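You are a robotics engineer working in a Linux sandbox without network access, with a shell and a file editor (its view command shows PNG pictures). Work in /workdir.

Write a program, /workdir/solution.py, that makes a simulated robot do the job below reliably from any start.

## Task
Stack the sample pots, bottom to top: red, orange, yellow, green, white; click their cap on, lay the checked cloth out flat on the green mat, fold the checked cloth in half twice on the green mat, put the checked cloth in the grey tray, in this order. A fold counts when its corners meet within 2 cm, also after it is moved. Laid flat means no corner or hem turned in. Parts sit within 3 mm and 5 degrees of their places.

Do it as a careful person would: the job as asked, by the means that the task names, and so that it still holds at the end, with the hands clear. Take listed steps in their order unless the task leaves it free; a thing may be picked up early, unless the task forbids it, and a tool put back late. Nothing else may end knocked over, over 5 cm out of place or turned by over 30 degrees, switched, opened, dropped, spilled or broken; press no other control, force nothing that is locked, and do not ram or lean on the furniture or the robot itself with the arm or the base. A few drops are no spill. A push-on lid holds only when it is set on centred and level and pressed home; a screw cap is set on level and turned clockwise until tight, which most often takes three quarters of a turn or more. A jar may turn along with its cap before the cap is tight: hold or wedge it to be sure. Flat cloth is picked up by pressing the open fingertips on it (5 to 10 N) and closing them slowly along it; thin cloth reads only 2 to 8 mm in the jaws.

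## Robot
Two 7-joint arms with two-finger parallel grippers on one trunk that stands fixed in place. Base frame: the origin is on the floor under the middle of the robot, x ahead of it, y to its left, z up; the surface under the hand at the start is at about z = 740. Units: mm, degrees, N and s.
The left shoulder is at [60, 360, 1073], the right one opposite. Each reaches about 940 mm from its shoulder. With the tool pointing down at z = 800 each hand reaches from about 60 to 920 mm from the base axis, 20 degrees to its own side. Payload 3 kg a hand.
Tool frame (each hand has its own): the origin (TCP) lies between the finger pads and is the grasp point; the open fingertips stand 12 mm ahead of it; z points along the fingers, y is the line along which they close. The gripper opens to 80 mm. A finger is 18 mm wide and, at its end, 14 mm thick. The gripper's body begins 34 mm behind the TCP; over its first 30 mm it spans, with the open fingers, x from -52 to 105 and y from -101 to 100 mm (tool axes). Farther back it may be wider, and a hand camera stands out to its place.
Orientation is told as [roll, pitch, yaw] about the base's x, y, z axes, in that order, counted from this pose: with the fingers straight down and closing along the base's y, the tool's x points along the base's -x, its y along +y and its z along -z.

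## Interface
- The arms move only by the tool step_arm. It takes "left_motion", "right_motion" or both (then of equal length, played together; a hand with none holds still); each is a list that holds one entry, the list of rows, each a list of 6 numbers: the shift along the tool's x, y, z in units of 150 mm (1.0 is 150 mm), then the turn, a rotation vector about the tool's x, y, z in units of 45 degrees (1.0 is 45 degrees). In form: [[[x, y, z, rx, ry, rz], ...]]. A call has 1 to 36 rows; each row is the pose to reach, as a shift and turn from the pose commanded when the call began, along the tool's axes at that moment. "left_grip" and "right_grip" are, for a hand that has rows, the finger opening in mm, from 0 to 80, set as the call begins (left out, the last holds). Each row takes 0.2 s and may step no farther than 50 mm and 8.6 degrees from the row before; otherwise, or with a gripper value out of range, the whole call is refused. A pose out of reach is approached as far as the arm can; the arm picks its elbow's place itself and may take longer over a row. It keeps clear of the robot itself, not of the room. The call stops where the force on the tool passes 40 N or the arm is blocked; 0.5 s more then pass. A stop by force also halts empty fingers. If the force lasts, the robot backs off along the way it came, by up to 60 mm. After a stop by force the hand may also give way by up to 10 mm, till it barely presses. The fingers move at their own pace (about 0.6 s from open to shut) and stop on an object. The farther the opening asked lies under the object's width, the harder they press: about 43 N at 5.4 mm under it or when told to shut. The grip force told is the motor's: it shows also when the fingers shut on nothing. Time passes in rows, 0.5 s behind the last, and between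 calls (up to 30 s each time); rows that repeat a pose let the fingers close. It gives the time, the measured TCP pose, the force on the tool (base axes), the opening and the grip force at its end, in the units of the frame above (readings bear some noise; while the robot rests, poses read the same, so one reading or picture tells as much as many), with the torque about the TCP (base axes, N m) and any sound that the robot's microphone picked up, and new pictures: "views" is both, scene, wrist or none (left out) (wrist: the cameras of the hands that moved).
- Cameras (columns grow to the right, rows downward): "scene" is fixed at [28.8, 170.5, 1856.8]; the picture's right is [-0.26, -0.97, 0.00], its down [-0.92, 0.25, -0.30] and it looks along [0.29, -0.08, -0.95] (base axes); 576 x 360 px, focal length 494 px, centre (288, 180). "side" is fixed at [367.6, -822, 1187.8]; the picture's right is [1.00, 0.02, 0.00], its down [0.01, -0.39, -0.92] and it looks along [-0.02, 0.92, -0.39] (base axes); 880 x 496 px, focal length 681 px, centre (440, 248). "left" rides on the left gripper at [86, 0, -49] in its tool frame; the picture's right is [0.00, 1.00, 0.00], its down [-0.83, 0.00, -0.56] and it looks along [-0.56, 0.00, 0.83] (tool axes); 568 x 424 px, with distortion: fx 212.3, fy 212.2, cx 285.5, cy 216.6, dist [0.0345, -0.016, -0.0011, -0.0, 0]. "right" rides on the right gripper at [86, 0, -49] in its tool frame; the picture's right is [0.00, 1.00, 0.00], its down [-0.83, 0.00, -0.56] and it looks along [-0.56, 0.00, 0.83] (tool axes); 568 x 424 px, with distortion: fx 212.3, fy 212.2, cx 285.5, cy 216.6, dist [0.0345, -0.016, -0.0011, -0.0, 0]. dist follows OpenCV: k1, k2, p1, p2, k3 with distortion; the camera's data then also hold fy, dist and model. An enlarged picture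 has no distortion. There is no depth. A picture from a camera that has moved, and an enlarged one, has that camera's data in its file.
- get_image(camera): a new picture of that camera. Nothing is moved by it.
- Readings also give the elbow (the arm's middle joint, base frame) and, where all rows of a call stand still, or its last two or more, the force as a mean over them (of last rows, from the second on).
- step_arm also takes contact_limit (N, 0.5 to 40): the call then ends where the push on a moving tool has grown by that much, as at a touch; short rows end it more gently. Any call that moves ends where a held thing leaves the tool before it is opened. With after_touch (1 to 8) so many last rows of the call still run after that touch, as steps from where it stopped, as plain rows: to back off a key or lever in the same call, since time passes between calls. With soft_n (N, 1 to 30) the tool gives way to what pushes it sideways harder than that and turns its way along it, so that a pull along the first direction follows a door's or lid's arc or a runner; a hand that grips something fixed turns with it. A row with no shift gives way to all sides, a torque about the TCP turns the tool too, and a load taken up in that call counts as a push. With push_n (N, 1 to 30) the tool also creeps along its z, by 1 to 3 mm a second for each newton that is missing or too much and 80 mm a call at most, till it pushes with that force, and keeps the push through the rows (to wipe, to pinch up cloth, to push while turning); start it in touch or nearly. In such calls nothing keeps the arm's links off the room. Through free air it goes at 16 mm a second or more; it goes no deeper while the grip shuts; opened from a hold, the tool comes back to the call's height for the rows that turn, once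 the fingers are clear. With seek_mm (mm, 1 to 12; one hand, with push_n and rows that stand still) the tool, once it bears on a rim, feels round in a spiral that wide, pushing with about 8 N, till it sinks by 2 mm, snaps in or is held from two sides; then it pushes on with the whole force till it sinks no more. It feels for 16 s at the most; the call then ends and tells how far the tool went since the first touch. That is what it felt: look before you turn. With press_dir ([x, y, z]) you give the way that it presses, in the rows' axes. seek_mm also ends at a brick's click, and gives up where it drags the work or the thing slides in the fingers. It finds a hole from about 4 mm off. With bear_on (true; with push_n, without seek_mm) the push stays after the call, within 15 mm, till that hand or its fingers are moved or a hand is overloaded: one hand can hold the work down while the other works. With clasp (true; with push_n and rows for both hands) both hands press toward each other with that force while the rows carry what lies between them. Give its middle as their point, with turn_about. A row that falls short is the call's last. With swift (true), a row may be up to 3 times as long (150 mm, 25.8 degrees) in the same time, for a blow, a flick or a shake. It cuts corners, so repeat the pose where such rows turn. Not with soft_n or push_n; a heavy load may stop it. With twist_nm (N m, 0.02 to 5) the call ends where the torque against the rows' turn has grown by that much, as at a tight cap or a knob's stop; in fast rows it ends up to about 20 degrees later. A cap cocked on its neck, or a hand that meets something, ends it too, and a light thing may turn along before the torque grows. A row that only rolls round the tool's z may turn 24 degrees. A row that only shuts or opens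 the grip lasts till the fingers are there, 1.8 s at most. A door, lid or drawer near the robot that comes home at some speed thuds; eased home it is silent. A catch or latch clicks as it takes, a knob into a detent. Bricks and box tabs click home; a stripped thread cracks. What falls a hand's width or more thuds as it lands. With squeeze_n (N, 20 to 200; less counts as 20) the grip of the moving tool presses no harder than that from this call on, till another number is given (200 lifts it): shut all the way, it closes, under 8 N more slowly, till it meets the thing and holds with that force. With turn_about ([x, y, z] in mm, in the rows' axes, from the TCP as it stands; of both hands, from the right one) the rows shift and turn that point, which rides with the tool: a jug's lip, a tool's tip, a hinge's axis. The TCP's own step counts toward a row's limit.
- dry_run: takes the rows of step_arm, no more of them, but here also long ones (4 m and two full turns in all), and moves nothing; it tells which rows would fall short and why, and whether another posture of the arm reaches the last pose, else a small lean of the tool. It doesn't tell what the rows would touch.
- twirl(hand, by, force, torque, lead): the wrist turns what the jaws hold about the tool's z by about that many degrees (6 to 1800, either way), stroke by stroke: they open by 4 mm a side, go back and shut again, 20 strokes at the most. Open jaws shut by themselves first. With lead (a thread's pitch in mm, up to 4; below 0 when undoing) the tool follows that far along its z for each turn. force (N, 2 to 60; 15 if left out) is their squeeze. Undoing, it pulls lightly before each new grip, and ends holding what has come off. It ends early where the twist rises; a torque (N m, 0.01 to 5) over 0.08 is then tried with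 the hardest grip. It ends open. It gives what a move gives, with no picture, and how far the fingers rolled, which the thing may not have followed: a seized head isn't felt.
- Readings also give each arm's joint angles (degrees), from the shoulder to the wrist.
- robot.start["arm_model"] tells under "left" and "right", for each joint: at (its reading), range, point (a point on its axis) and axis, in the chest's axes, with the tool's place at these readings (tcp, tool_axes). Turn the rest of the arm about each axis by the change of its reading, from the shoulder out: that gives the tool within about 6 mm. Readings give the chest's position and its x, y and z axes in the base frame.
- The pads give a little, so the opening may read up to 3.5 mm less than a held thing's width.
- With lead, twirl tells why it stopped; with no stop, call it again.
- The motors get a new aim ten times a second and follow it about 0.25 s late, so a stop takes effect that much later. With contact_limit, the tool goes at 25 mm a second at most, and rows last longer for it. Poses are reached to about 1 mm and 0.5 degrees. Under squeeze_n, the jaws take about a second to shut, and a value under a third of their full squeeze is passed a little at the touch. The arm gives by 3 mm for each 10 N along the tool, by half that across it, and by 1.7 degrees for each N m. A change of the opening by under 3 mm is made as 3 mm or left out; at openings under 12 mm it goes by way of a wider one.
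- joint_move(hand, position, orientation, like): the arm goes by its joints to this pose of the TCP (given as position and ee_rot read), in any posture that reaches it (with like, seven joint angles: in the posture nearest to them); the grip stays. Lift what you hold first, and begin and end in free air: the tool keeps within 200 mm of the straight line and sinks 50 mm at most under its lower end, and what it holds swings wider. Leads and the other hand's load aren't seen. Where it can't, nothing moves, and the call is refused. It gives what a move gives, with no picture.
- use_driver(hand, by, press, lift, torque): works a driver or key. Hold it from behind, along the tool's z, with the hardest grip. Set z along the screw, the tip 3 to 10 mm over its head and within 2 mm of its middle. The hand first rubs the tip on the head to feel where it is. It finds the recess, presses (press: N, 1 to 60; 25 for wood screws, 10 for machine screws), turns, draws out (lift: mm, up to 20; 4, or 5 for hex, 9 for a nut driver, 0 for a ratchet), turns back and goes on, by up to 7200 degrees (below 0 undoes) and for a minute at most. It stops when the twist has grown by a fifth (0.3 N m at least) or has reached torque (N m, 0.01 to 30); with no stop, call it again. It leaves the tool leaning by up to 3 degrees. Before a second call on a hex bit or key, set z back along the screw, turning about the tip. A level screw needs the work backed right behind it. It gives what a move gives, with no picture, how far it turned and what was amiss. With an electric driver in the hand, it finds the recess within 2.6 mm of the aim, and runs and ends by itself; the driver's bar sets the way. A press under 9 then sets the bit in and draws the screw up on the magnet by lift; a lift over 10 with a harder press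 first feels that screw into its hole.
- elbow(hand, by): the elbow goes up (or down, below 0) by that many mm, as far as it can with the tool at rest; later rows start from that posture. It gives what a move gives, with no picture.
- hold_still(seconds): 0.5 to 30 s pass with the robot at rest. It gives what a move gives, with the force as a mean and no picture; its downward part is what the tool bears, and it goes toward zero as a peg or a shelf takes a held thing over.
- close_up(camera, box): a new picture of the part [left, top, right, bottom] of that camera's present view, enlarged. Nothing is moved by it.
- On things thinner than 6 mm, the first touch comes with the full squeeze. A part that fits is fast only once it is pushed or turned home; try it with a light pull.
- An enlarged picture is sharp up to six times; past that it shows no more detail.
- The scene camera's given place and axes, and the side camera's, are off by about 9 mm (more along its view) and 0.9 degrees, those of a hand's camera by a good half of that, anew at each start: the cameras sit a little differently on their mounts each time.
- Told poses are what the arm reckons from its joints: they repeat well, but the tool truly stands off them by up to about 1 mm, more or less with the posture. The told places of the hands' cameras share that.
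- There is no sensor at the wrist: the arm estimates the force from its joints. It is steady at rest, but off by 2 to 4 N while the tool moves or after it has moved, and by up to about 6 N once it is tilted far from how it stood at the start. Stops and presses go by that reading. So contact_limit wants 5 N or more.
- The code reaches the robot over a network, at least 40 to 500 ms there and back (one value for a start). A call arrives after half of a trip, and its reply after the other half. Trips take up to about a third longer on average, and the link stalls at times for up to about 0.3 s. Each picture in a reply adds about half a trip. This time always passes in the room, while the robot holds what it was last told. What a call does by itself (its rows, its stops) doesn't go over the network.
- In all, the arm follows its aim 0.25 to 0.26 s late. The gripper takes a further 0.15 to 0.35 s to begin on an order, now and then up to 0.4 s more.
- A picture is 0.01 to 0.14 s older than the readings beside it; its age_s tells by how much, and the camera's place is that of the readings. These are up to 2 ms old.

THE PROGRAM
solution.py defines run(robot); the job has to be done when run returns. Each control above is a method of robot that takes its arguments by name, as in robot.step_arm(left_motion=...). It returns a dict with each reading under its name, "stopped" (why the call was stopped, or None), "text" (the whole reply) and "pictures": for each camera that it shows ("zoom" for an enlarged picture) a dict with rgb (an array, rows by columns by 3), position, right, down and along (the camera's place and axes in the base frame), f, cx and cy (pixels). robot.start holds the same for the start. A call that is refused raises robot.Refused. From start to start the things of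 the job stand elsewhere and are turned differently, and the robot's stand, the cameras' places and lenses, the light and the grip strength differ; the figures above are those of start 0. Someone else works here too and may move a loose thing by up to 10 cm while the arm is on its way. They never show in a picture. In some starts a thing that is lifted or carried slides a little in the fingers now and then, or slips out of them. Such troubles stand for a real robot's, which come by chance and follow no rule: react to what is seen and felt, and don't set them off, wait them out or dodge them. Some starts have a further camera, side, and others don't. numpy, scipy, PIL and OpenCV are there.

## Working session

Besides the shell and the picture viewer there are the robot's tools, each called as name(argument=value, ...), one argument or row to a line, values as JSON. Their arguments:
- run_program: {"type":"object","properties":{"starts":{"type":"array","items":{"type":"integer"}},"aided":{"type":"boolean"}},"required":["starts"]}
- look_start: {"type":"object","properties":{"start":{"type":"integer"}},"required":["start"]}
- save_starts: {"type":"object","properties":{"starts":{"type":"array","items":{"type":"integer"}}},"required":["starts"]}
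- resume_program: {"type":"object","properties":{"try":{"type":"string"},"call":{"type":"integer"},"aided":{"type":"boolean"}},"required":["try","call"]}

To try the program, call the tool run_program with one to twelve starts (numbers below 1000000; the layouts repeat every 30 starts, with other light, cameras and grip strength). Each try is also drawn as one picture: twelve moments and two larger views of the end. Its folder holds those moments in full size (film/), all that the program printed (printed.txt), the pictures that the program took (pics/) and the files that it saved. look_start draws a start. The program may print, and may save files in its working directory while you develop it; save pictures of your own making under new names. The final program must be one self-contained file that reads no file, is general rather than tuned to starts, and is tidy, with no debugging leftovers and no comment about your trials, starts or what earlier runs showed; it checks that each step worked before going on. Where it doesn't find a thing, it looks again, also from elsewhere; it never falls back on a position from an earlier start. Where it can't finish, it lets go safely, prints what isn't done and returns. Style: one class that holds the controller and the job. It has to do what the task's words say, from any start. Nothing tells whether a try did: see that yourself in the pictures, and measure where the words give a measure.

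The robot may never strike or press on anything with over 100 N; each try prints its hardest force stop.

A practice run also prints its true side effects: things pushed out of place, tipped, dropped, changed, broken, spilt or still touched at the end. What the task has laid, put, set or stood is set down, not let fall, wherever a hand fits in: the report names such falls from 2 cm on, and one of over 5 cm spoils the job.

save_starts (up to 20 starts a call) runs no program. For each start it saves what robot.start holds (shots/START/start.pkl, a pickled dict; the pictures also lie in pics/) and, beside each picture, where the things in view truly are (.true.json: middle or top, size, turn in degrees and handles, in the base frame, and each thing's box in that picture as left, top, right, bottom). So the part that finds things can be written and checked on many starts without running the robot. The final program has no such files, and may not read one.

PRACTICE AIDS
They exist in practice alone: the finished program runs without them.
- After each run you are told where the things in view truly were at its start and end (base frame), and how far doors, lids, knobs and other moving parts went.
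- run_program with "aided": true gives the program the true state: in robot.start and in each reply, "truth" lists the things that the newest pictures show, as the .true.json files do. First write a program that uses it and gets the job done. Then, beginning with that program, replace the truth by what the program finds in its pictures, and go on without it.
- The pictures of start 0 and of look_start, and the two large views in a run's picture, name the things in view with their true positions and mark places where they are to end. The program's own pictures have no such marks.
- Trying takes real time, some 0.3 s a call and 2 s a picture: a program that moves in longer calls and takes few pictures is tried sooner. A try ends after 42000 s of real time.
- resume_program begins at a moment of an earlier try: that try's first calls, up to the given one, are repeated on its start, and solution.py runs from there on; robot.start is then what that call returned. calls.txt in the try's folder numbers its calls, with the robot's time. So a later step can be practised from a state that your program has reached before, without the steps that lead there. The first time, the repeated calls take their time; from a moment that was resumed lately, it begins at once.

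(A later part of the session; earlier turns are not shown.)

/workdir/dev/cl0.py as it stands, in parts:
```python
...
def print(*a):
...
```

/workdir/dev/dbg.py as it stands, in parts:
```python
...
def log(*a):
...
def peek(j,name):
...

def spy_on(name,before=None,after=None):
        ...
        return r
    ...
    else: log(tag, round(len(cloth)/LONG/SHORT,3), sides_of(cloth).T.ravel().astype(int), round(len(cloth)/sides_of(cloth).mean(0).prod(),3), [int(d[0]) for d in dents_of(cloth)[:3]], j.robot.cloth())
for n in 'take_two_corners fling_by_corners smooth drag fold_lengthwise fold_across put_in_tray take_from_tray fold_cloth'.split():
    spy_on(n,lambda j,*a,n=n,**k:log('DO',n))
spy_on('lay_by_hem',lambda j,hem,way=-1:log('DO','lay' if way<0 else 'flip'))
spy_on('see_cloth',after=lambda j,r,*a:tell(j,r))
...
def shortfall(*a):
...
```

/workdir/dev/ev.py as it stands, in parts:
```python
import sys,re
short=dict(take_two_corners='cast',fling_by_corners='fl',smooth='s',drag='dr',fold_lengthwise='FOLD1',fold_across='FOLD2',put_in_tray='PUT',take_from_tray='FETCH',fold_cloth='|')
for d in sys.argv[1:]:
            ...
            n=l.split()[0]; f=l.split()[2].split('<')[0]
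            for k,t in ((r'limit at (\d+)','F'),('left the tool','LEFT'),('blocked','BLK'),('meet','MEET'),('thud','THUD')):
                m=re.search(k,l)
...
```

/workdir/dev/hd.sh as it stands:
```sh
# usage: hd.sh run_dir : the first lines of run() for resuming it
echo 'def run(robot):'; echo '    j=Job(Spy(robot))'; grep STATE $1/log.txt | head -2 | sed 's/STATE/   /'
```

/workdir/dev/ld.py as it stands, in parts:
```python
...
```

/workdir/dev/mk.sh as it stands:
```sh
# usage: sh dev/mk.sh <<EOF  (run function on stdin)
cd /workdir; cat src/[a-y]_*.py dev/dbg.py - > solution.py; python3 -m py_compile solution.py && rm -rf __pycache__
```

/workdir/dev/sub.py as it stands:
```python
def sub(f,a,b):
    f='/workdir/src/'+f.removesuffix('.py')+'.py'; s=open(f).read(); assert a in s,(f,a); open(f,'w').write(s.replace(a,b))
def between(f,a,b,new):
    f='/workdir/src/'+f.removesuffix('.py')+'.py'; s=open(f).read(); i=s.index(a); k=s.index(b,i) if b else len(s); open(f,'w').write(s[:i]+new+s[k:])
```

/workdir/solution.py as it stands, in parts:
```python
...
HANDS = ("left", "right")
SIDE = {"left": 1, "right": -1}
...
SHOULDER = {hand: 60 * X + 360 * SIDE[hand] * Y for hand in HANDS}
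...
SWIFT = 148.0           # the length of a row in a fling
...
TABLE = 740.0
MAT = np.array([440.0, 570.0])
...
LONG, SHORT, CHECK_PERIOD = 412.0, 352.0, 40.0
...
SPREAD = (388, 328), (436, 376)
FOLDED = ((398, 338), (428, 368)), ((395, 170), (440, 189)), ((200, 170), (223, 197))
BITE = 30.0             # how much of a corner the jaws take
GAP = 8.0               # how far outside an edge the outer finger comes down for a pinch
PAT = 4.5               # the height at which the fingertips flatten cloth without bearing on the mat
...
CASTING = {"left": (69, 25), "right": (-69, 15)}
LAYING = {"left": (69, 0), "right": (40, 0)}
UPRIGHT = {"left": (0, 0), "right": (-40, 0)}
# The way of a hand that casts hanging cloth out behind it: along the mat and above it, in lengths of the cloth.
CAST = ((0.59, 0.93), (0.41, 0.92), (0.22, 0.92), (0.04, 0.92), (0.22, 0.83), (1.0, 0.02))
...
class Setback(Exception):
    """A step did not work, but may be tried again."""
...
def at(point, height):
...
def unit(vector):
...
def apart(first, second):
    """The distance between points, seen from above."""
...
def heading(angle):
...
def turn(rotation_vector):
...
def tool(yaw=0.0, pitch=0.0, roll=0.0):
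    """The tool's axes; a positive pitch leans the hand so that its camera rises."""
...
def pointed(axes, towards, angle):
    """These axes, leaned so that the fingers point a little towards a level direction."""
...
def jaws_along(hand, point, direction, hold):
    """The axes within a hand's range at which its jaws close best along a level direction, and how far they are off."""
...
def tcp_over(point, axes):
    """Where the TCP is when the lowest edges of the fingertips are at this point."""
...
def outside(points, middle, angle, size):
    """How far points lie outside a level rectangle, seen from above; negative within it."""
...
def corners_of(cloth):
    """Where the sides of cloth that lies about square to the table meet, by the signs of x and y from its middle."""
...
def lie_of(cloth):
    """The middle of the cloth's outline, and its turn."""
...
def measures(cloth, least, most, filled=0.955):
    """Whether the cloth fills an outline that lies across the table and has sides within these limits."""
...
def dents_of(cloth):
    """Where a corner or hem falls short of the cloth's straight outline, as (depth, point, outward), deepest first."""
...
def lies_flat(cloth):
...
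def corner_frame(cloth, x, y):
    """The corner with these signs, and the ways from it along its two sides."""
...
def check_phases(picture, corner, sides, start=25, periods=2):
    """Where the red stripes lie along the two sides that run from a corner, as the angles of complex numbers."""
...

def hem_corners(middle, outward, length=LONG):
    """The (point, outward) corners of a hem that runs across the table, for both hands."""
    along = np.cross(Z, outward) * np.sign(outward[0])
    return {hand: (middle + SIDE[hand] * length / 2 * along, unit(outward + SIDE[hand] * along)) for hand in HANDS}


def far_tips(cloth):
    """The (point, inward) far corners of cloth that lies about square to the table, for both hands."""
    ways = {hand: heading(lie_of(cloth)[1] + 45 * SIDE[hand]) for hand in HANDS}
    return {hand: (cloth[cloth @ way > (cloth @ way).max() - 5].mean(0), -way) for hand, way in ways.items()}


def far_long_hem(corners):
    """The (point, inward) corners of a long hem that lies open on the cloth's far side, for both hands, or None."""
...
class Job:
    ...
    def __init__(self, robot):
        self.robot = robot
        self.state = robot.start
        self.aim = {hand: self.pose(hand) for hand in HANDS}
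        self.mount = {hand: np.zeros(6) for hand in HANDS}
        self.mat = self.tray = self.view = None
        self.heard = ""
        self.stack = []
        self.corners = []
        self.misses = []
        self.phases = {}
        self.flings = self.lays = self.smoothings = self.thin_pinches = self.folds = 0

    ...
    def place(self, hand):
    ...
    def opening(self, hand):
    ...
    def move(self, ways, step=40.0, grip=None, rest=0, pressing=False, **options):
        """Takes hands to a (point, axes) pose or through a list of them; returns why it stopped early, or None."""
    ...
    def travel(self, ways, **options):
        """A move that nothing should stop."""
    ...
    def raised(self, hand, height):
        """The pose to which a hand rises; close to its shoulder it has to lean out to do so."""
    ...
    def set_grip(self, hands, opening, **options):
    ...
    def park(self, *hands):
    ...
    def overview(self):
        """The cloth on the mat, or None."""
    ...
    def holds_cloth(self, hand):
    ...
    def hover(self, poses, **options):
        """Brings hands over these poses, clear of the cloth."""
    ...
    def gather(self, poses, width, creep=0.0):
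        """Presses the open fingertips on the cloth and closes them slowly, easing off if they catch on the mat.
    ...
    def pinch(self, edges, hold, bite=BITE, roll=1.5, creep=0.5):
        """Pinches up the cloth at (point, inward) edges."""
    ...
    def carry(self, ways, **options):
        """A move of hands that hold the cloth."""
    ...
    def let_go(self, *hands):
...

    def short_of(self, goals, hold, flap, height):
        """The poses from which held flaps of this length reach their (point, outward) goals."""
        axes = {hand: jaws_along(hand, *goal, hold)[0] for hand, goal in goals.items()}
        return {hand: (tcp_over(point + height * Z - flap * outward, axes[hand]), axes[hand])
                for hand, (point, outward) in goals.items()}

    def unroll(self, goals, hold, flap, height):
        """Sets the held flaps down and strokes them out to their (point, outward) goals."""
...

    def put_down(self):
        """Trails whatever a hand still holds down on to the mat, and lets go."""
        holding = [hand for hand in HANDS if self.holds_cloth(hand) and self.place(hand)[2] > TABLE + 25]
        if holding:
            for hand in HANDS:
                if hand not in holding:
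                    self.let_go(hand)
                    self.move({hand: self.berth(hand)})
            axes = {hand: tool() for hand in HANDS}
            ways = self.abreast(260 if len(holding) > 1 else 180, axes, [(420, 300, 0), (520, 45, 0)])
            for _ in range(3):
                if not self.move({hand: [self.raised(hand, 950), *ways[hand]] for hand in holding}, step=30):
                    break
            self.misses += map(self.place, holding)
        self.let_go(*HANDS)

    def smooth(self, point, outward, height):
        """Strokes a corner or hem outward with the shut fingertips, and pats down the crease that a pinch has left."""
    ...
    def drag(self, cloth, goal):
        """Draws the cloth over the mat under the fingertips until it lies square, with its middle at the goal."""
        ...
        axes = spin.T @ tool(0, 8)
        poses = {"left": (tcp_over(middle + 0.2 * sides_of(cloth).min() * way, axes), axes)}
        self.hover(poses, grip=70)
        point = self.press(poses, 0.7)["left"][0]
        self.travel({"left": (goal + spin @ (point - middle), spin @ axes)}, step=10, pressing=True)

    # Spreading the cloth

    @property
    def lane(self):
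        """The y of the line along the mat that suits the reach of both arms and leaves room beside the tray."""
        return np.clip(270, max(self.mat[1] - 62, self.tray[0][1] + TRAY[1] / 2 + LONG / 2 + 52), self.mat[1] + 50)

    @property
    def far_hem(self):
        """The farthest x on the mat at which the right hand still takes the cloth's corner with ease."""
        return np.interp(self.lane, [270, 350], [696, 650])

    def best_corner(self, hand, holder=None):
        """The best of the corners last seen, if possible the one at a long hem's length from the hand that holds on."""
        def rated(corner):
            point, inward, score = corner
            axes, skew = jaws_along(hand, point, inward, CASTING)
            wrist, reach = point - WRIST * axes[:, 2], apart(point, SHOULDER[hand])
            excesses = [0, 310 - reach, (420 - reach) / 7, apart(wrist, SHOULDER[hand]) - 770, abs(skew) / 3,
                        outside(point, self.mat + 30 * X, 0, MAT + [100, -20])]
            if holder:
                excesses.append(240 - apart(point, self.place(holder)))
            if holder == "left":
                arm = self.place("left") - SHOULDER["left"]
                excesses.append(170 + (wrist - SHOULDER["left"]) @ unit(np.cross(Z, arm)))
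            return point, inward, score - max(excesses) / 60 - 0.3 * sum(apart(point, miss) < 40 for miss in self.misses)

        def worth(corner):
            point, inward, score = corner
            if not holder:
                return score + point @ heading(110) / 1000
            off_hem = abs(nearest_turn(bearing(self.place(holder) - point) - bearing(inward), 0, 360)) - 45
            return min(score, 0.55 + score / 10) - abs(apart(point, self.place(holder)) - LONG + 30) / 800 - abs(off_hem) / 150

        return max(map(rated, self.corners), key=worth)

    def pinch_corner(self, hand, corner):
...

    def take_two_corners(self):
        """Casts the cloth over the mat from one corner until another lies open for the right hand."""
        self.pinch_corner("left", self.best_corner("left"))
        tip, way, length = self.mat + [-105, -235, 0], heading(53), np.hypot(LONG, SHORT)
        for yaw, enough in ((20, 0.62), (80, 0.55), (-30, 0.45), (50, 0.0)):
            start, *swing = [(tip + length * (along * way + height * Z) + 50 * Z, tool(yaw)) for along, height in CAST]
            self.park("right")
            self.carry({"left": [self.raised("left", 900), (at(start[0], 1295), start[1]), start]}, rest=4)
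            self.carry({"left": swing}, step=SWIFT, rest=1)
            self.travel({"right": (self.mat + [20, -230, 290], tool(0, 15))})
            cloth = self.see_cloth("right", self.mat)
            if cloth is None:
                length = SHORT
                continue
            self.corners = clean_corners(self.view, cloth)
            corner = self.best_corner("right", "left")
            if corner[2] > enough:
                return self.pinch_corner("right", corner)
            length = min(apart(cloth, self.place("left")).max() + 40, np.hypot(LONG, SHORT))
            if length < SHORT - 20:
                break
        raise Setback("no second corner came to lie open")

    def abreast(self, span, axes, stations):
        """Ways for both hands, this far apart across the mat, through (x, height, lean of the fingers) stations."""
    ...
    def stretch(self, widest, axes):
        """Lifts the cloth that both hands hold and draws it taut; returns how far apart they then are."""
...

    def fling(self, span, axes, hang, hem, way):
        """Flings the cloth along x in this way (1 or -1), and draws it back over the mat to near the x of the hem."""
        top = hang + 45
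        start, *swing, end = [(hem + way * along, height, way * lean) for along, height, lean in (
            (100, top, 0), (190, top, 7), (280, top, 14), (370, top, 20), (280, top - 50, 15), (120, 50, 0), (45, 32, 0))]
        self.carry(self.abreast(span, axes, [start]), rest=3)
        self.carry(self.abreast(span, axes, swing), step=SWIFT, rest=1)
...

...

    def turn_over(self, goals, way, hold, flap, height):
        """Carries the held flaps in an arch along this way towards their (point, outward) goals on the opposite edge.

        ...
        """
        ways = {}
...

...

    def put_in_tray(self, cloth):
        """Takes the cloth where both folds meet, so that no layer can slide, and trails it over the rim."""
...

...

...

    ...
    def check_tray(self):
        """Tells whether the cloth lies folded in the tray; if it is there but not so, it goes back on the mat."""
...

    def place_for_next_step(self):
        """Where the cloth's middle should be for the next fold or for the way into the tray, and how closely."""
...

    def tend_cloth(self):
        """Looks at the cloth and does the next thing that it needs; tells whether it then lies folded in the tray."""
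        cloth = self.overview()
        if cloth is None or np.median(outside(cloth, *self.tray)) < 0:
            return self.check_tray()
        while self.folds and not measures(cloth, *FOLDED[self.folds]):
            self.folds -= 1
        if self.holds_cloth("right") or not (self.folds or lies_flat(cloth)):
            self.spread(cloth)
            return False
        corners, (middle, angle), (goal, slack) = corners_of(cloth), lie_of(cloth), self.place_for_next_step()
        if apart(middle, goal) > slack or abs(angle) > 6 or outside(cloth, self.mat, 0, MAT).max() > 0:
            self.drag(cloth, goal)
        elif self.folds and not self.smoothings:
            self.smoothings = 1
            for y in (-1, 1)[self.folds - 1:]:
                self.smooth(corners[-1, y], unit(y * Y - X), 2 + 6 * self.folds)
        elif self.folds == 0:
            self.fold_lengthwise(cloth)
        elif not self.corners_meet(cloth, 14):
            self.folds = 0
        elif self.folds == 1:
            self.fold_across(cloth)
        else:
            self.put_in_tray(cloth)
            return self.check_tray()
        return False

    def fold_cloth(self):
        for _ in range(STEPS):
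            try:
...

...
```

View /workdir/pics/m.png

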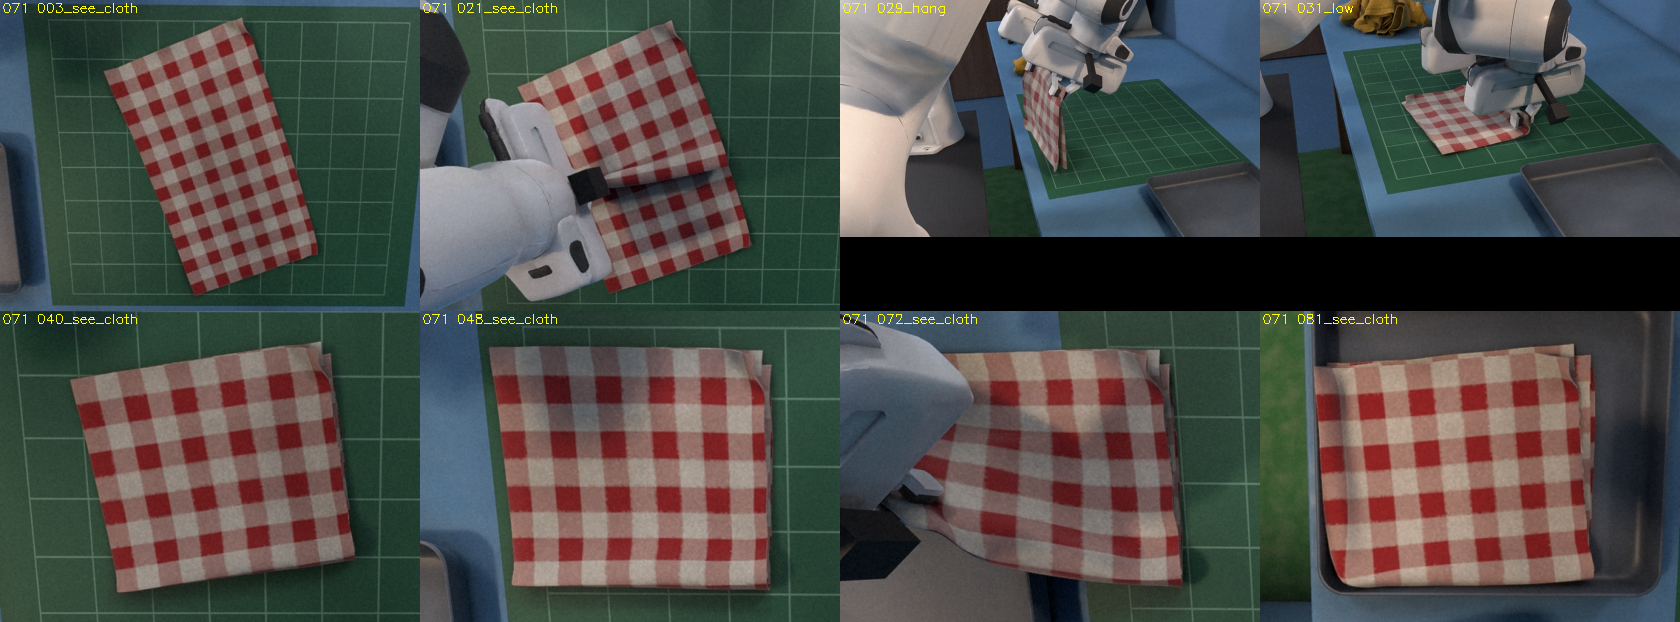

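```bash
cd /workdir && cat > dev/o2.py <<'EOF'
import glob,re,sys
rows=[]
for d in sys.argv[1:]:
    L=open(d+'/log.txt').read().split('\n'); kind=None; out=[]
    for i,l in enumerate(L):
        if l.startswith('DO fling'): kind='f'
        if l.startswith('DO take_two'): kind='C'
        if l.startswith('DO lay'): kind='L'
        if l.startswith('DO flip'): kind='P'
        if l.startswith('DO fold_'): out.append('|')
        if l.startswith('span'):
            o=re.findall(r' o([\d.]+)',L[i-1]); nx=next((m for m in L[i:] if m.startswith('cloth')),'cloth 0')
            out.append(f"{kind}{float(l.split()[1]):.0f}[{o[0]},{o[1]}]{100*float(nx.split()[1]):.0f}")
    print(d[5:],' '.join(out))
EOF
python dev/o2.py runs/064_* runs/061_* runs/060_* 2>/dev/null | cut -c1-330
```

```text
064_start125 | C411[3.0,2.7]41 f463[1.8,2.7]61 C443[1.8,2.4]64 C483[2.4,1.8]51 f365[1.8,1.8]82 L369[2.4,1.8]102 P370[2.4,1.8]102 | C455[2.7,1.8]69 L369[1.8,2.1]93 L369[1.8,2.1]101
064_start126 | C363[2.2,1.9]79 f441[1.9,1.9]46 f370[2.4,1.9]55 C463[1.9,2.0]63 f438[1.9,1.9]50 C405[1.9,8.8]48 f268[1.9,2.2]77 f396[3.1,1.9]61 L369[2.6,1.9]101 P370[2.7,2.4]100 P370[1.9,2.4]102 |
064_start129 | C485[1.8,2.2]44 f378[1.8,2.2]82 L371[2.6,1.8]104 P368[2.8,2.2]103 | |
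064_start130 | C481[1.9,1.7]67 f419[1.7,1.9]70 L370[2.7,1.7]102 P370[2.5,1.7]103 | | C393[2.9,2.7]24 f392[2.5,2.7]34 f455[1.7,2.7]26 C361[3.0,2.7]39 f427[2.7,2.7]32
064_start131 | C482[1.9,2.1]57 f386[1.9,2.5]89 L370[2.4,1.8]102 P369[2.5,1.9]91 L368[1.9,2.2]102 | | | | | C484[3.0,2.4]0
064_start132 | C403[2.0,2.5]55 f345[1.6,2.5]67 f481[2.0,2.5]46 f306[1.7,2.5]55 C481[1.8,2.0]50 f313[2.0,2.0]76 f481[2.6,2.0]46 f375[2.0,2.0]69 C334[2.0,2.2]74 f449[2.0,2.1]45 f342[2.2,2.1]51 C480[2.0,2.0]62 f320[2.5,2.0]91 f366[2.2,2.3]82 f350[2.2,2.1]74 C483[2.3,2.1]0
064_start133 | C480[2.7,2.4]57 f383[1.8,2.4]95 f302[1.8,2.4]86 f361[1.8,2.4]56 C481[2.4,2.7]57 f380[1.8,2.7]92 L369[2.4,1.8]103 P370[2.7,1.8]103 | | C443[2.4,1.8]71 L369[1.8,2.7]101 P369[1.8,2.4]101 | C408[2.1,2.7]0
064_start134 | C483[2.0,1.7]50 f381[1.7,1.7]86 L369[2.6,2.0]96 L369[2.6,1.7]96 C481[2.0,2.0]54 f381[1.7,2.0]98 L369[1.7,2.6]102 P369[2.0,2.3]102 | | C373[2.3,2.6]47 f412[3.6,2.6]0
064_start135 | C480[1.9,1.5]66 f332[1.9,1.5]91 f387[1.9,1.5]84 f340[2.7,1.5]79 C478[2.3,2.3]57 f340[1.9,1.9]85 f307[1.9,1.9]71 C389[1.9,1.9]98 L368[2.3,2.3]102 | | C389[2.7,2.7]33 f441[2.7,2.7]56 f436[1.9,2.7]34 C380[2.7,3.0]0
064_start136 | C481[2.1,2.8]55 f374[1.8,2.8]76 L369[2.5,1.8]101 P368[2.5,1.8]102 | | C382[2.5,2.5]47 f424[2.5,2.5]66 C482[1.8,1.8]53 f382[2.5,1.8]92 L370[1.8,2.5]100 | C403[2.5,2.1]58 f266[1.8,2.3]71 f414[1.8,2.1]80
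064_start137 
064_start138 
061_start102 | C394[2.6,2.2]55 f368[1.8,2.2]72 f341[2.8,2.0]60 f374[2.8,2.0]31 C393[2.2,1.8]93 L370[1.8,2.8]102 | |
061_start103 | C471[2.6,2.6]63 f412[2.0,2.2]74 L370[2.2,7.7]89 L369[3.3,2.4]86 C481[2.0,1.8]56 f389[1.8,1.8]93 L370[2.0,2.4]103 | | C391[2.4,2.4]43 f435[3.3,2.4]57 f433[2.0,2.4]45 C480[2.4,2.0]0
061_start104 | C481[2.2,2.2]55 f383[1.8,2.2]84 L369[2.5,2.2]98 L369[2.9,2.2]94 C481[1.8,2.2]51 f373[2.2,2.2]97 L368[1.8,2.2]101 | |
061_start105 | C451[2.7,2.3]46 f260[2.0,2.0]71 f392[2.7,2.0]44 C482[2.0,2.3]64 f404[2.0,2.3]97 L370[2.0,2.0]102 | | C256[2.0,2.0]25 C322[2.7,2.7]46
061_start106 
061_start107 | C401[2.6,1.8]83 L370[1.8,1.8]101 | | C393[2.6,3.1]32 f399[1.6,2.9]33 f414[2.6,2.9]65 C467[1.8,2.1]66 f423[2.9,2.1]63 C482[1.8,1.8]58 f328[1.8,1.8]79 f481[1.3,1.8]54 f355[2.3,1.8]87 L370[1.8,1.8]101 P370[1.8,1.8]0
061_start108 | C448[1.5,1.9]73 f387[1.9,1.9]93 L370[2.1,2.1]102 | | C435[2.8,2.5]67 f315[1.8,2.5]73 f422[2.0,2.5]56 C386[2.4,1.8]90 L370[2.0,2.6]102 P369[1.8,2.4]102 P369[2.8,1.9]0
061_start109 | C395[2.6,2.4]43 C481[2.5,2.0]56 f382[1.8,2.1]81 L371[2.4,2.5]101 | | C481[1.8,2.5]0
061_start120 | C360[2.0,3.3]29 f333[2.2,3.5]32 f367[2.6,3.5]34 f333[2.4,3.3]26 C335[2.4,2.0]43 C481[1.8,2.0]55 f384[2.0,2.0]90 L369[2.4,2.2]102 P368[2.6,2.2]103 | |
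061_start121 | C466[2.0,1.8]70 f447[2.0,1.7]70 C385[2.0,2.1]73 L370[2.0,2.0]99 P369[2.0,2.2]100 | |
061_start122 | C404[2.0,1.8]63 f377[2.2,1.8]88 L369[1.8,2.4]102 P368[1.8,2.6]102 | |
061_start127 | C485[1.9,2.2]59 f314[1.9,2.6]68 f377[1.9,2.2]79 f313[3.7,2.2]27 C339[2.6,2.2]34 f433[2.6,2.2]34 C482[2.6,1.9]54 f364[1.9,1.9]87 L370[1.9,2.2]102 | |
060_start100 | C481[1.7,1.7]45 f306[1.7,1.7]90 f366[1.7,1.7]79 L370[2.5,2.0]102 | | C462[1.7,1.7]73 f315[1.7,1.7]92 f383[2.2,1.7]74 L349[2.5,2.0]100 P369[2.5,2.0]100 P369[1.7,2.2]102 P368[2.8,2.0]0
060_start101 | C482[2.2,1.9]59 f320[1.9,1.9]69 f480[1.9,1.9]48 f301[1.9,1.9]34 C482[2.6,1.9]55 f314[1.9,2.2]63 f480[2.6,1.9]48 f345[2.6,2.2]67 C483[1.9,2.6]58 f304[1.9,3.0]56 f482[1.9,2.6]55 f371[1.9,2.6]79 C430[2.2,2.6]0
060_start90 | C416[1.8,2.2]38 f379[1.8,2.2]81 L369[2.0,2.0]101 | |
060_start91 | C481[1.9,2.3]52 f376[1.9,2.6]82 L369[2.3,1.8]103 | |
060_start92 | C413[2.2,1.0]63 f390[2.5,0.8]91 L370[2.0,2.0]102 | | C390[2.5,2.5]39 f461[2.8,2.5]56 f430[2.0,2.5]36 f418[2.8,2.5]22 C481[2.0,3.0]59 f378[1.8,3.2]80 L368[2.2,2.0]0
060_start93 | C483[1.8,2.6]51 f316[1.8,2.9]86 f480[2.1,2.6]47 f380[1.8,3.1]57 C477[1.8,2.9]65 f345[1.8,2.9]79 f475[2.1,2.9]37 f328[0.5,2.6]22 C481[1.8,2.6]56 f381[2.6,2.6]85 L369[1.8,2.6]102 |
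060_start94 | C484[2.0,2.2]58 f381[1.9,2.2]92 L369[2.3,1.8]103 | | C435[2.5,2.0]67 L369[1.9,2.2]102 | C399[2.4,2.6]47 f478[1.9,2.6]56 f420[1.9,2.6]77 L369[2.0,2.8]0
060_start95 | C404[2.8,2.2]42 f466[2.5,2.2]56 f406[1.9,2.2]36 f444[3.4,2.2]28 C484[1.9,1.6]57 f394[1.9,1.6]67 f479[1.9,1.6]52 f317[2.5,1.6]75 C482[1.9,1.9]50 f328[1.9,1.9]70 f481[1.9,1.9]37 f327[1.9,2.2]58 C482[1.9,1.9]53 f392[1.9,1.9]91 L370[1.9,1.9]102 |
060_start96 | C482[2.6,2.0]60 f322[2.0,2.3]92 f372[1.7,2.0]83 L370[2.6,2.0]102 | C437[2.6,2.3]42 f396[2.3,2.3]41 f473[1.7,2.3]61 f430[2.6,2.3]40 C482[1.7,1.7]54 f313[2.6,2.0]93 f358[2.6,1.7]87 L367[1.7,2.6]0
060_start97 | C483[1.9,1.9]61 f325[1.7,1.9]64 f479[1.7,1.9]55 f369[1.9,1.9]88 C482[2.3,1.9]48 f374[1.9,2.1]83 L369[2.7,1.9]102 P369[2.5,1.7]78 C420[2.3,3.0]37 f374[2.5,3.0]48 f465[1.7,3.0]39 f396[2.3,3.0]34 C484[2.7,2.5]0
060_start98 | C482[2.1,1.8]51 f400[1.8,1.8]102 L370[2.6,2.9]101 | |
060_start99 | C482[1.9,2.5]54 f374[1.9,2.5]84 L370[2.5,1.9]102 P367[2.8,2.2]102 P369[1.9,1.9]100 P364[3.1,1.9]102 L370[2.2,2.2]101 L370[1.9,2.2]101 L370[1.9,2.2]98 C482[1.9,1.9]59 f397[3.1,1.9]87 L368[1.9,2.2]98 L369[1.9,2.2]101 P370[1.9,1.9]0
```

```bash
cd /workdir && python - <<'EOF'
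exec(open('dev/sub.py').read())
between('h_fold','    def turn_over','    def put_in_tray','''    def take_crease(self, poses, width):
        """Pinches up the cloth under these poses, with both fingers on it."""
        self.hover(poses, grip=width, squeeze_n=200)
        self.gather({hand: (*pose, 0 * X) for hand, pose in poses.items()}, width)
        if not all(map(self.holds_cloth, poses)):
            raise Setback("the cloth could not be pinched up")

    def hang_and_trail(self, poses, hang, angle, goal, goal_angle):
        """Lifts the crease that was taken at these poses until both halves hang together, and trails them down.

        The halves are this long. The crease faces along the angle, and is brought to face along another at the goal.
        """
        middle = at(np.mean([point for point, _ in poses.values()], axis=0), TABLE)
        spin, way = turn((goal_angle - angle) * Z), heading(goal_angle)

        def through(*stations):
            return {hand: [(goal + spin @ (point - middle) - before * way + height * Z, pointed(spin @ axes, -way, lean))
                           for before, height, lean in stations] for hand, (point, axes) in poses.items()}

        self.carry({hand: (point + (hang - 40) * Z, axes) for hand, (point, axes) in poses.items()}, step=20)
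        self.carry(through((hang + 60, hang + 20, 30)), step=20, rest=3)
        self.carry(through((hang - 20, hang - 17, 30), (15, 22, 10), (0, 10, 0)), step=15)
        self.set_grip(poses, 20)
        self.move(through((-10, 10, 0), (-16, 14, 0), (-30, 14, 0), (-30, 30, 0)), step=6, grip=20)
        self.let_go(*poses)
        self.park("right")
        self.folds, self.smoothings = self.folds + 1, 0

    def fold_first(self, cloth):
        self.phases = {signs: check_phases(self.view, *corner_frame(cloth, *signs)) for signs in ((-1, 1), (1, 1))}
        middle, angle = lie_of(cloth)
        poses = {hand: (tcp_over(middle + turn(angle * Z) @ [SIDE[hand] * (SHORT / 2 - 16), 0, 0], tool()), tool(angle))
                 for hand in HANDS}
        self.take_crease(poses, 40)
        self.hang_and_trail(poses, LONG / 2 - 20, angle - 90, at((526, max(self.mat[1] - 190, 160)), TABLE), -70)

    def fold_second(self, cloth):
        """Only at the first crease do both layers come up in a pinch; pulled there, they rise in a ridge all across."""
        middle, angle = lie_of(cloth)
        axes = {hand: tool(angle - 90 * SIDE[hand], -7) for hand in HANDS}

        def pose(hand, pulled=45, height=0):
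            return tcp_over(middle + turn(angle * Z) @ [-6, SIDE[hand] * 89 - pulled, height], axes[hand]), axes[hand]

        self.take_crease({"right": pose("right", 0)}, 65)
        self.carry({"right": [pose("right", 0, 30), pose("right", height=30), pose("right", height=14)]}, step=8)
        self.travel({"left": [pose("left", -15, 150), pose("left", height=60)]}, grip=70)
        self.travel({"left": pose("left", height=13)}, step=15)
        self.set_grip(["left"], 0, squeeze_n=20, rest=4)
        if min(map(self.opening, HANDS)) < 3:
            raise Setback("a hand does not hold both layers")
        self.hang_and_trail({hand: pose(hand) for hand in HANDS}, SHORT / 2 - 32, angle,
                            at((515, max(self.mat[1] - 150, 180)), TABLE), 10)

    def corners_meet(self, cloth, slack):
        """Whether the corners of the top layer are as good as at those of the folded cloth's outline."""
        frames = {signs: corner_frame(cloth, *signs) for signs in list(self.phases)[:3 - self.folds]}
        return all(shortfall(self.view, corner + 6 * self.folds * Z, sides, self.phases[signs]) < slack
                   for signs, (corner, sides) in frames.items())

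''')
between('h_fold','    def place_for_next_step','    def fold_cloth','''    def tend_cloth(self):
        """Looks at the cloth and does the next thing that it needs; tells whether it then lies folded in the tray."""
        cloth = self.overview()
        if cloth is None or np.median(outside(cloth, *self.tray)) < 0:
            return self.check_tray()
        middle, angle = lie_of(cloth)
        lane = at((490, self.lane), TABLE)
        by_tray = at((self.tray[0][0] - 170, max(self.tray[0][1] + 272, self.mat[1] - 168)), TABLE)
        if not self.folds:
            if self.holds_cloth("right") or not lies_flat(cloth):
                self.spread(cloth)
            elif apart(middle, lane) > 30 or outside(cloth, self.mat, 0, MAT).max() > 0:
                self.drag(cloth, lane)
            else:
                self.fold_first(cloth)
        elif not measures(cloth, *FOLDED[self.folds]) or not self.corners_meet(cloth, 17):
            self.shake_out(cloth)
        elif self.folds == 1:
            self.fold_second(cloth)
        elif not self.smoothings:
            self.smoothings = 1
            self.smooth(corners_of(cloth)[-1, 1], heading(angle + 135), 14)
        elif apart(middle, by_tray) > 14 or abs(angle) > 6:
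            self.drag(cloth, by_tray)
        else:
            self.put_in_tray(cloth)
            return self.check_tray()
        return False

''')
sub('a_head','((395, 170), (440, 189)), ((200, 170), (223, 197))','((202, 342), (222, 370)), ((200, 170), (225, 195))')
sub('a_head','UPRIGHT = {"left": (0, 0), "right": (-40, 0)}\n','')
sub('e_core','self.thin_pinches = ','self.span = ')
# spreading
between('g_spread','    def short_of','    def put_down','''    def unroll(self, goals, flap):
        """Sets the held flaps of this length down and strokes them out to their (point, outward) goals."""
        axes = {hand: jaws_along(hand, *goal, LAYING)[0] for hand, goal in goals.items()}

        def through(*stations):
            return {hand: [(tcp_over(point + (along - flap) * outward + height * Z, axes[hand]), axes[hand])
                           for along, height in stations] for hand, (point, outward) in goals.items()}

        self.carry(through((0, 5)), step=12)
        self.set_grip(goals, 15)
        self.move(through((10, 5), (16, 9), (34, 9), (34, PAT)), step=5, grip=15, rest=2)
        self.move(through((34, 17)))
        self.let_go(*goals)

''')
between('g_spread','    def fling(self',None,'''    def fling(self, span, axes, hang, hem):
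        """Flings the cloth away from the robot, and draws it back over the mat to near the x of the hem."""
        top = hang + 45
        start, *swing, end = [(hem + along, height, lean) for along, height, lean in (
            (100, top, 0), (190, top, 7), (280, top, 14), (370, top, 20), (280, top - 50, 15), (120, 50, 0), (45, 32, 0))]
        self.carry(self.abreast(span, axes, [start]), rest=3)
        self.carry(self.abreast(span, axes, swing), step=SWIFT, rest=1)
        self.carry(self.abreast(span, axes, [end]), step=20)

    def change_corners(self):
        """Gives the free left hand a corner, so that if possible a long hem is between the hands."""
        corner = self.best_corner("left", "right")
        if self.span > WIDEST - 10 and apart(corner[0], self.place("right")) < SHORT - 15:
            dropped = min(self.corners, key=lambda other: apart(other[0], self.misses[0]))
            self.let_go("right")
            self.pinch({"left": dropped[:2], "right": corner[:2]}, CASTING, creep=0)
        else:
            self.pinch_corner("left", corner)

    def fling_by_corners(self):
        """Flings the cloth open from two corners; the right hand keeps its hold."""
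        if self.holds_cloth("right") and self.flings < 4:
            self.change_corners()
        else:
            self.let_go("right")
            self.park("right")
            self.pinch_corner("left", self.best_corner("left"))
            self.take_second_corner()
            self.flings = 0
        axes = {"left": tool(90, 15), "right": pointed(tool(), Y, 15)}
        self.span = self.stretch(WIDEST, axes)
        hang = np.interp(self.span, [SHORT - 10, SHORT + 10, LONG + 10, LONG + 50], [LONG, SHORT, SHORT, 290])
        self.fling(self.span - 25, axes, hang, 290)
        self.misses = [self.place("left")]
        self.let_go("left")
        self.flings += 2 if LONG - 8 < self.span < WIDEST - 3 else 1

    def lay_by_hem(self, corners, hem=305):
        """Takes the far corners, flings the cloth out so that it turns over, and lays them down on the near side."""
        self.pinch(corners, LAYING)
        axes = {"left": tool(48, 15), "right": tool(130)}
        span = self.stretch(LONG - 2 ** 0.5 * BITE, axes)
        self.fling(span - 8, axes, SHORT, hem)
        reach = span / 2 + (BITE - 3) / 2 ** 0.5
        self.unroll({hand: (at((hem, self.lane + side * reach), TABLE), unit(side * Y - X)) for hand, side in SIDE.items()},
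                    BITE - 3)
        self.park("right")
        self.smoothings = 0

    def spread(self, cloth):
        """Does the next thing that this cloth needs to come to lie flat."""
        corners, share = far_long_hem(self.corners), len(cloth) / (LONG * SHORT)
        if measures(cloth, *SPREAD) and not self.holds_cloth("right"):
            dents = [dent for dent in dents_of(cloth)[:4] if dent[0] > 8]
            if self.smoothings < 2 and dents and dents[0][0] < 30:
                self.smoothings += 1
                for _, point, outward in dents:
                    self.smooth(point, outward, 9 - 2 * self.smoothings)
                return
            corners, self.lays = far_tips(cloth), 0
        elif corners is None and share > 0.72 and lies_across(cloth):
            corners = far_tips(cloth)
        if corners is None or share < 0.6 or self.lays == 4:
            self.lays = 0
            return self.fling_by_corners()
        self.lays += 1
        self.let_go("right")
        tip = corners["right"][0]
        if outside(tip, *self.tray) < 36 or apart(tip, SHOULDER["right"]) > 795:
            self.park("right")
            self.drag(cloth, lie_of(cloth)[0] + at((635, self.lane - LONG / 2 + 10), tip[2]) - tip)
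        else:
            self.lay_by_hem(corners)

    def shake_out(self, cloth):
        """Lifts badly folded cloth by the corner of its top layer alone, so that it falls open."""
        corner, sides = corner_frame(cloth, -1, 1)
        self.folds = 0
        self.take_crease({"left": (tcp_over(corner + 55 * sides.sum(0), tool(0, 15)), tool(0, 15))}, 40)
        self.cast(20, LONG)
        self.let_go("left")
''')
between('g_spread','    @property\n    def far_hem','    def best_corner','')
between('g_spread','    def take_two_corners','            self.travel({"right": (self.mat + [20','''    def cast(self, yaw, length):
        """Lifts the cloth, which hangs down this far from the left hand, and casts it out over the mat."""
        tip, way = self.mat + [-105, -235, 0], heading(53)
        start, *swing = [(tip + length * (along * way + height * Z) + 50 * Z, tool(yaw)) for along, height in CAST]
        self.park("right")
        self.carry({"left": [self.raised("left", 900), (at(start[0], 1295), start[1]), start]}, rest=4)
        self.carry({"left": swing}, step=SWIFT, rest=1)

    def take_second_corner(self):
        """Casts the cloth from the corner in the left hand until another lies open for the right hand."""
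        length = np.hypot(LONG, SHORT)
        for yaw, enough in ((20, 0.62), (80, 0.55), (-30, 0.45), (50, 0.0)):
            self.cast(yaw, length)
''')
sub('a_head','GAP = 8.0 ','WIDEST = np.hypot(LONG, SHORT) - 2 * BITE\nGAP = 8.0 ')
between('d_cloth','def hem_corners','def far_tips','''def lies_across(cloth):
    """Whether the cloth reaches as far across the table, and as far along it, as if its long hems ran across."""
    depth, width = np.ptp(cloth @ turn(lie_of(cloth)[1] * Z), axis=0)[:2]
    return SHORT - 40 < depth < SHORT + 28 < width < LONG + 40


''')
s=open('dev/dbg.py').read()
s=s.replace('take_two_corners fling_by_corners smooth drag fold_lengthwise fold_across','take_second_corner shake_out fling_by_corners smooth drag fold_first fold_second')
s=s.replace("lambda j,hem,way=-1:log('DO','lay' if way<0 else 'flip')","lambda j,hem:log('DO','lay' if far_long_hem(j.corners) else 'tips')")
s+='''spy_on('pinch',lambda j,e,h,*a,**k:h is CASTING and len(e)==2 and log('DO','swap'))
spy_on('hang_and_trail',lambda j,*a:(log('jaws',j.opening('left'),j.opening('right')),peek(j,'pinched')))
'''
open('dev/dbg.py','w').write(s)
s=open('dev/ev.py').read()
s=s.replace("take_two_corners=","take_second_corner=").replace("fold_lengthwise","fold_first").replace("fold_across","fold_second").replace("('thud','THUD')","('thud','THUD'),('out of reach','OOR')")
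open('dev/ev.py','w').write(s)
EOF
(sh dev/hd.sh runs/064_start136; cat <<'EOF'
    j.tend_cloth(); j.tend_cloth(); j.tend_cloth(); j.tend_cloth()
    j.shake_out(j.overview())
    for i in range(3): j.tend_cloth()
    j.overview()
EOF
) | sh dev/mk.sh; python -m pyflakes solution.py 2>&1 | head
```

```text
python3.13: No module named pyflakes
```

resume_program(
  try="064_start136",
  call=287,
  aided=true,
)

```text
start 136: the program crashed; ended at 753 s after 137 calls; force stops 1, the hardest at 64 N; side effects: checked cloth is still touched; picture: runs/072_start136/film.png
truly, at the start (base frame, mm): red sample pot middle [397.0, -31.0, 760.0], turned -163.0 degrees; orange sample pot middle [289.0, -220.0, 760.0], turned -153.0 degrees; yellow sample pot middle [384.0, -216.0, 760.0], turned -90.0 degrees; green sample pot middle [391.0, -137.0, 760.0], turned -91.0 degrees; white sample pot middle [282.0, -48.0, 760.0], turned 66.0 degrees; black pot cap middle [309.0, -134.0, 748.0], turned 173.0 degrees; checked cloth middle [507.0, 256.0, 763.0], its own corners [[469.0, 211.0, 741.0], [535.0, 159.0, 741.0], [453.0, 227.0, 758.0], [421.0, 381.0, 741.0]], 19% lying open; green mat top [498.0, 295.0, 740.0], turned -90.0 degrees; grey tray top [573.0, -145.0, 744.0], turned -90.0 degrees; grey tray middle [573.0, -145.0, 755.0], turned -90.0 degrees; yellow t-shirt middle [391.0, 745.0, 770.0], its own corners (two of the hem, then the upper outer ends) [[314.0, 766.0, 742.0], [380.0, 716.0, 744.0], [379.0, 659.0, 741.0], [336.0, 834.0, 741.0]], the middle of its top edge [490.0, 720.0, 749.0], 17% lying open
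truly, at the end (base frame, mm): red sample pot middle [751.0, -218.0, 760.0], turned 145.0 degrees; orange sample pot middle [751.0, -218.0, 794.0], turned 157.0 degrees; yellow sample pot middle [752.0, -217.0, 828.0], turned -171.0 degrees; green sample pot middle [751.0, -217.0, 862.0], turned -141.0 degrees; white sample pot middle [751.0, -216.0, 896.0], turned 16.0 degrees; black pot cap middle [751.0, -216.0, 919.0], turned 123.0 degrees; checked cloth middle [367.0, 282.0, 753.0], its own corners [[396.0, 358.0, 760.0], [403.0, 362.0, 741.0], [410.0, 401.0, 742.0], [311.0, 114.0, 757.0]], 25% lying open; green mat top [498.0, 295.0, 740.0], turned -90.0 degrees; grey tray top [573.0, -145.0, 744.0], turned -90.0 degrees; grey tray middle [573.0, -145.0, 755.0], turned -90.0 degrees; yellow t-shirt middle [391.0, 745.0, 770.0], its own corners (two of the hem, then the upper outer ends) [[314.0, 766.0, 742.0], [380.0, 716.0, 744.0], [379.0, 659.0, 741.0], [336.0, 834.0, 741.0]], the middle of its top edge [490.0, 720.0, 749.0], 17% lying open
Traceback (most recent call last):
  File "solution.py", line 1378, in run
    j.shake_out(j.overview())
    ~~~~~~~~~~~^^^^^^^^^^^^^^
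  File "solution.py", line 1336, in w
    r=f(self,*a,**k)
  File "solution.py", line 1104, in shake_out
    self.cast(20, LONG)
    ~~~~~~~~~^^^^^^^^^^
  File "solution.py", line 990, in cast
    self.park("right")
    ~~~~~~~~~^^^^^^^^^
  File "solution.py", line 647, in park
    self.travel({hand: [self.raised(hand, 880), self.berth(hand)]})
    ~~~~~~~~~~~^^^^^^^^^^^^^^^^^^^^^^^^^^^^^^^^^^^^^^^^^^^^^^^^^^^^
  File "solution.py", line 581, in travel
    raise Setback(stopped)
<run_path>.Setback: stopped in row 7 (right hand): the held thing left the tool; the commanded pose is now the measured one
```

```bash
cd /workdir; d=$(ls -d runs/* | tail -1); python dev/ev.py $d; grep -E "^cloth|jaws" $d/log.txt | head -8 | cut -c1-200; python dev/sh.py 330 5 $d
```

```text
072_start136 (98) FOLD1#1 (51) sf4 sf6 FOLD2#25 (28) shake_out#56 (24) fl cast#92 (28) (23) sp352 (32) shake_out#124 #132gather:F64 #137park:LEFT #137! stopped in row 7 (right hand): the held th
cloth 1.011 [420 409 355 352] 0.998 [6, 5, 3] [[339, 67, 746], [691, 60, 741], [691, 467, 749], [344, 469, 749]] 0.98 top750 d[347, 352, 402, 407, 532, 536]
jaws 2.5 2.5
cloth 0.52 [213 213 358 356] 0.988 [8, 7, 3] [[294, 278, 741], [629, 400, 741], [630, 395, 751], [301, 278, 750]] 0.51 top752 d[11, 11, 349, 350, 355, 356]
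jaws 3.2 3.5
cloth 0.295 [205 249 225 179] 0.926 [46, 10, 8] [[324, 229, 741], [354, 267, 741], [379, 275, 741], [366, 252, 756]] 0.29 top767 d[24, 26, 30, 48, 50, 71]
cloth 0.247 [428 263 131 219] 0.588 [79, 45, 42] [[667, 436, 741], [487, 264, 741], [482, 232, 741], [704, 407, 741]] 0.24 top789 d[32, 47, 248, 259, 275, 282]
cloth 0.226 [186 225 283 161] 0.716 [35, 14, 13] [[617, 198, 745], [656, 414, 741], [714, 402, 746], [634, 226, 748]] 0.29 top804 d[32, 59, 189, 193, 219, 225]
cloth 0.241 [421 336 107 120] 0.811 [49, 27, 12] [[447, 123, 744], [487, 238, 742], [609, 293, 741], [425, 114, 748]] 0.23 top796 d[24, 121, 133, 138, 234, 256]
```

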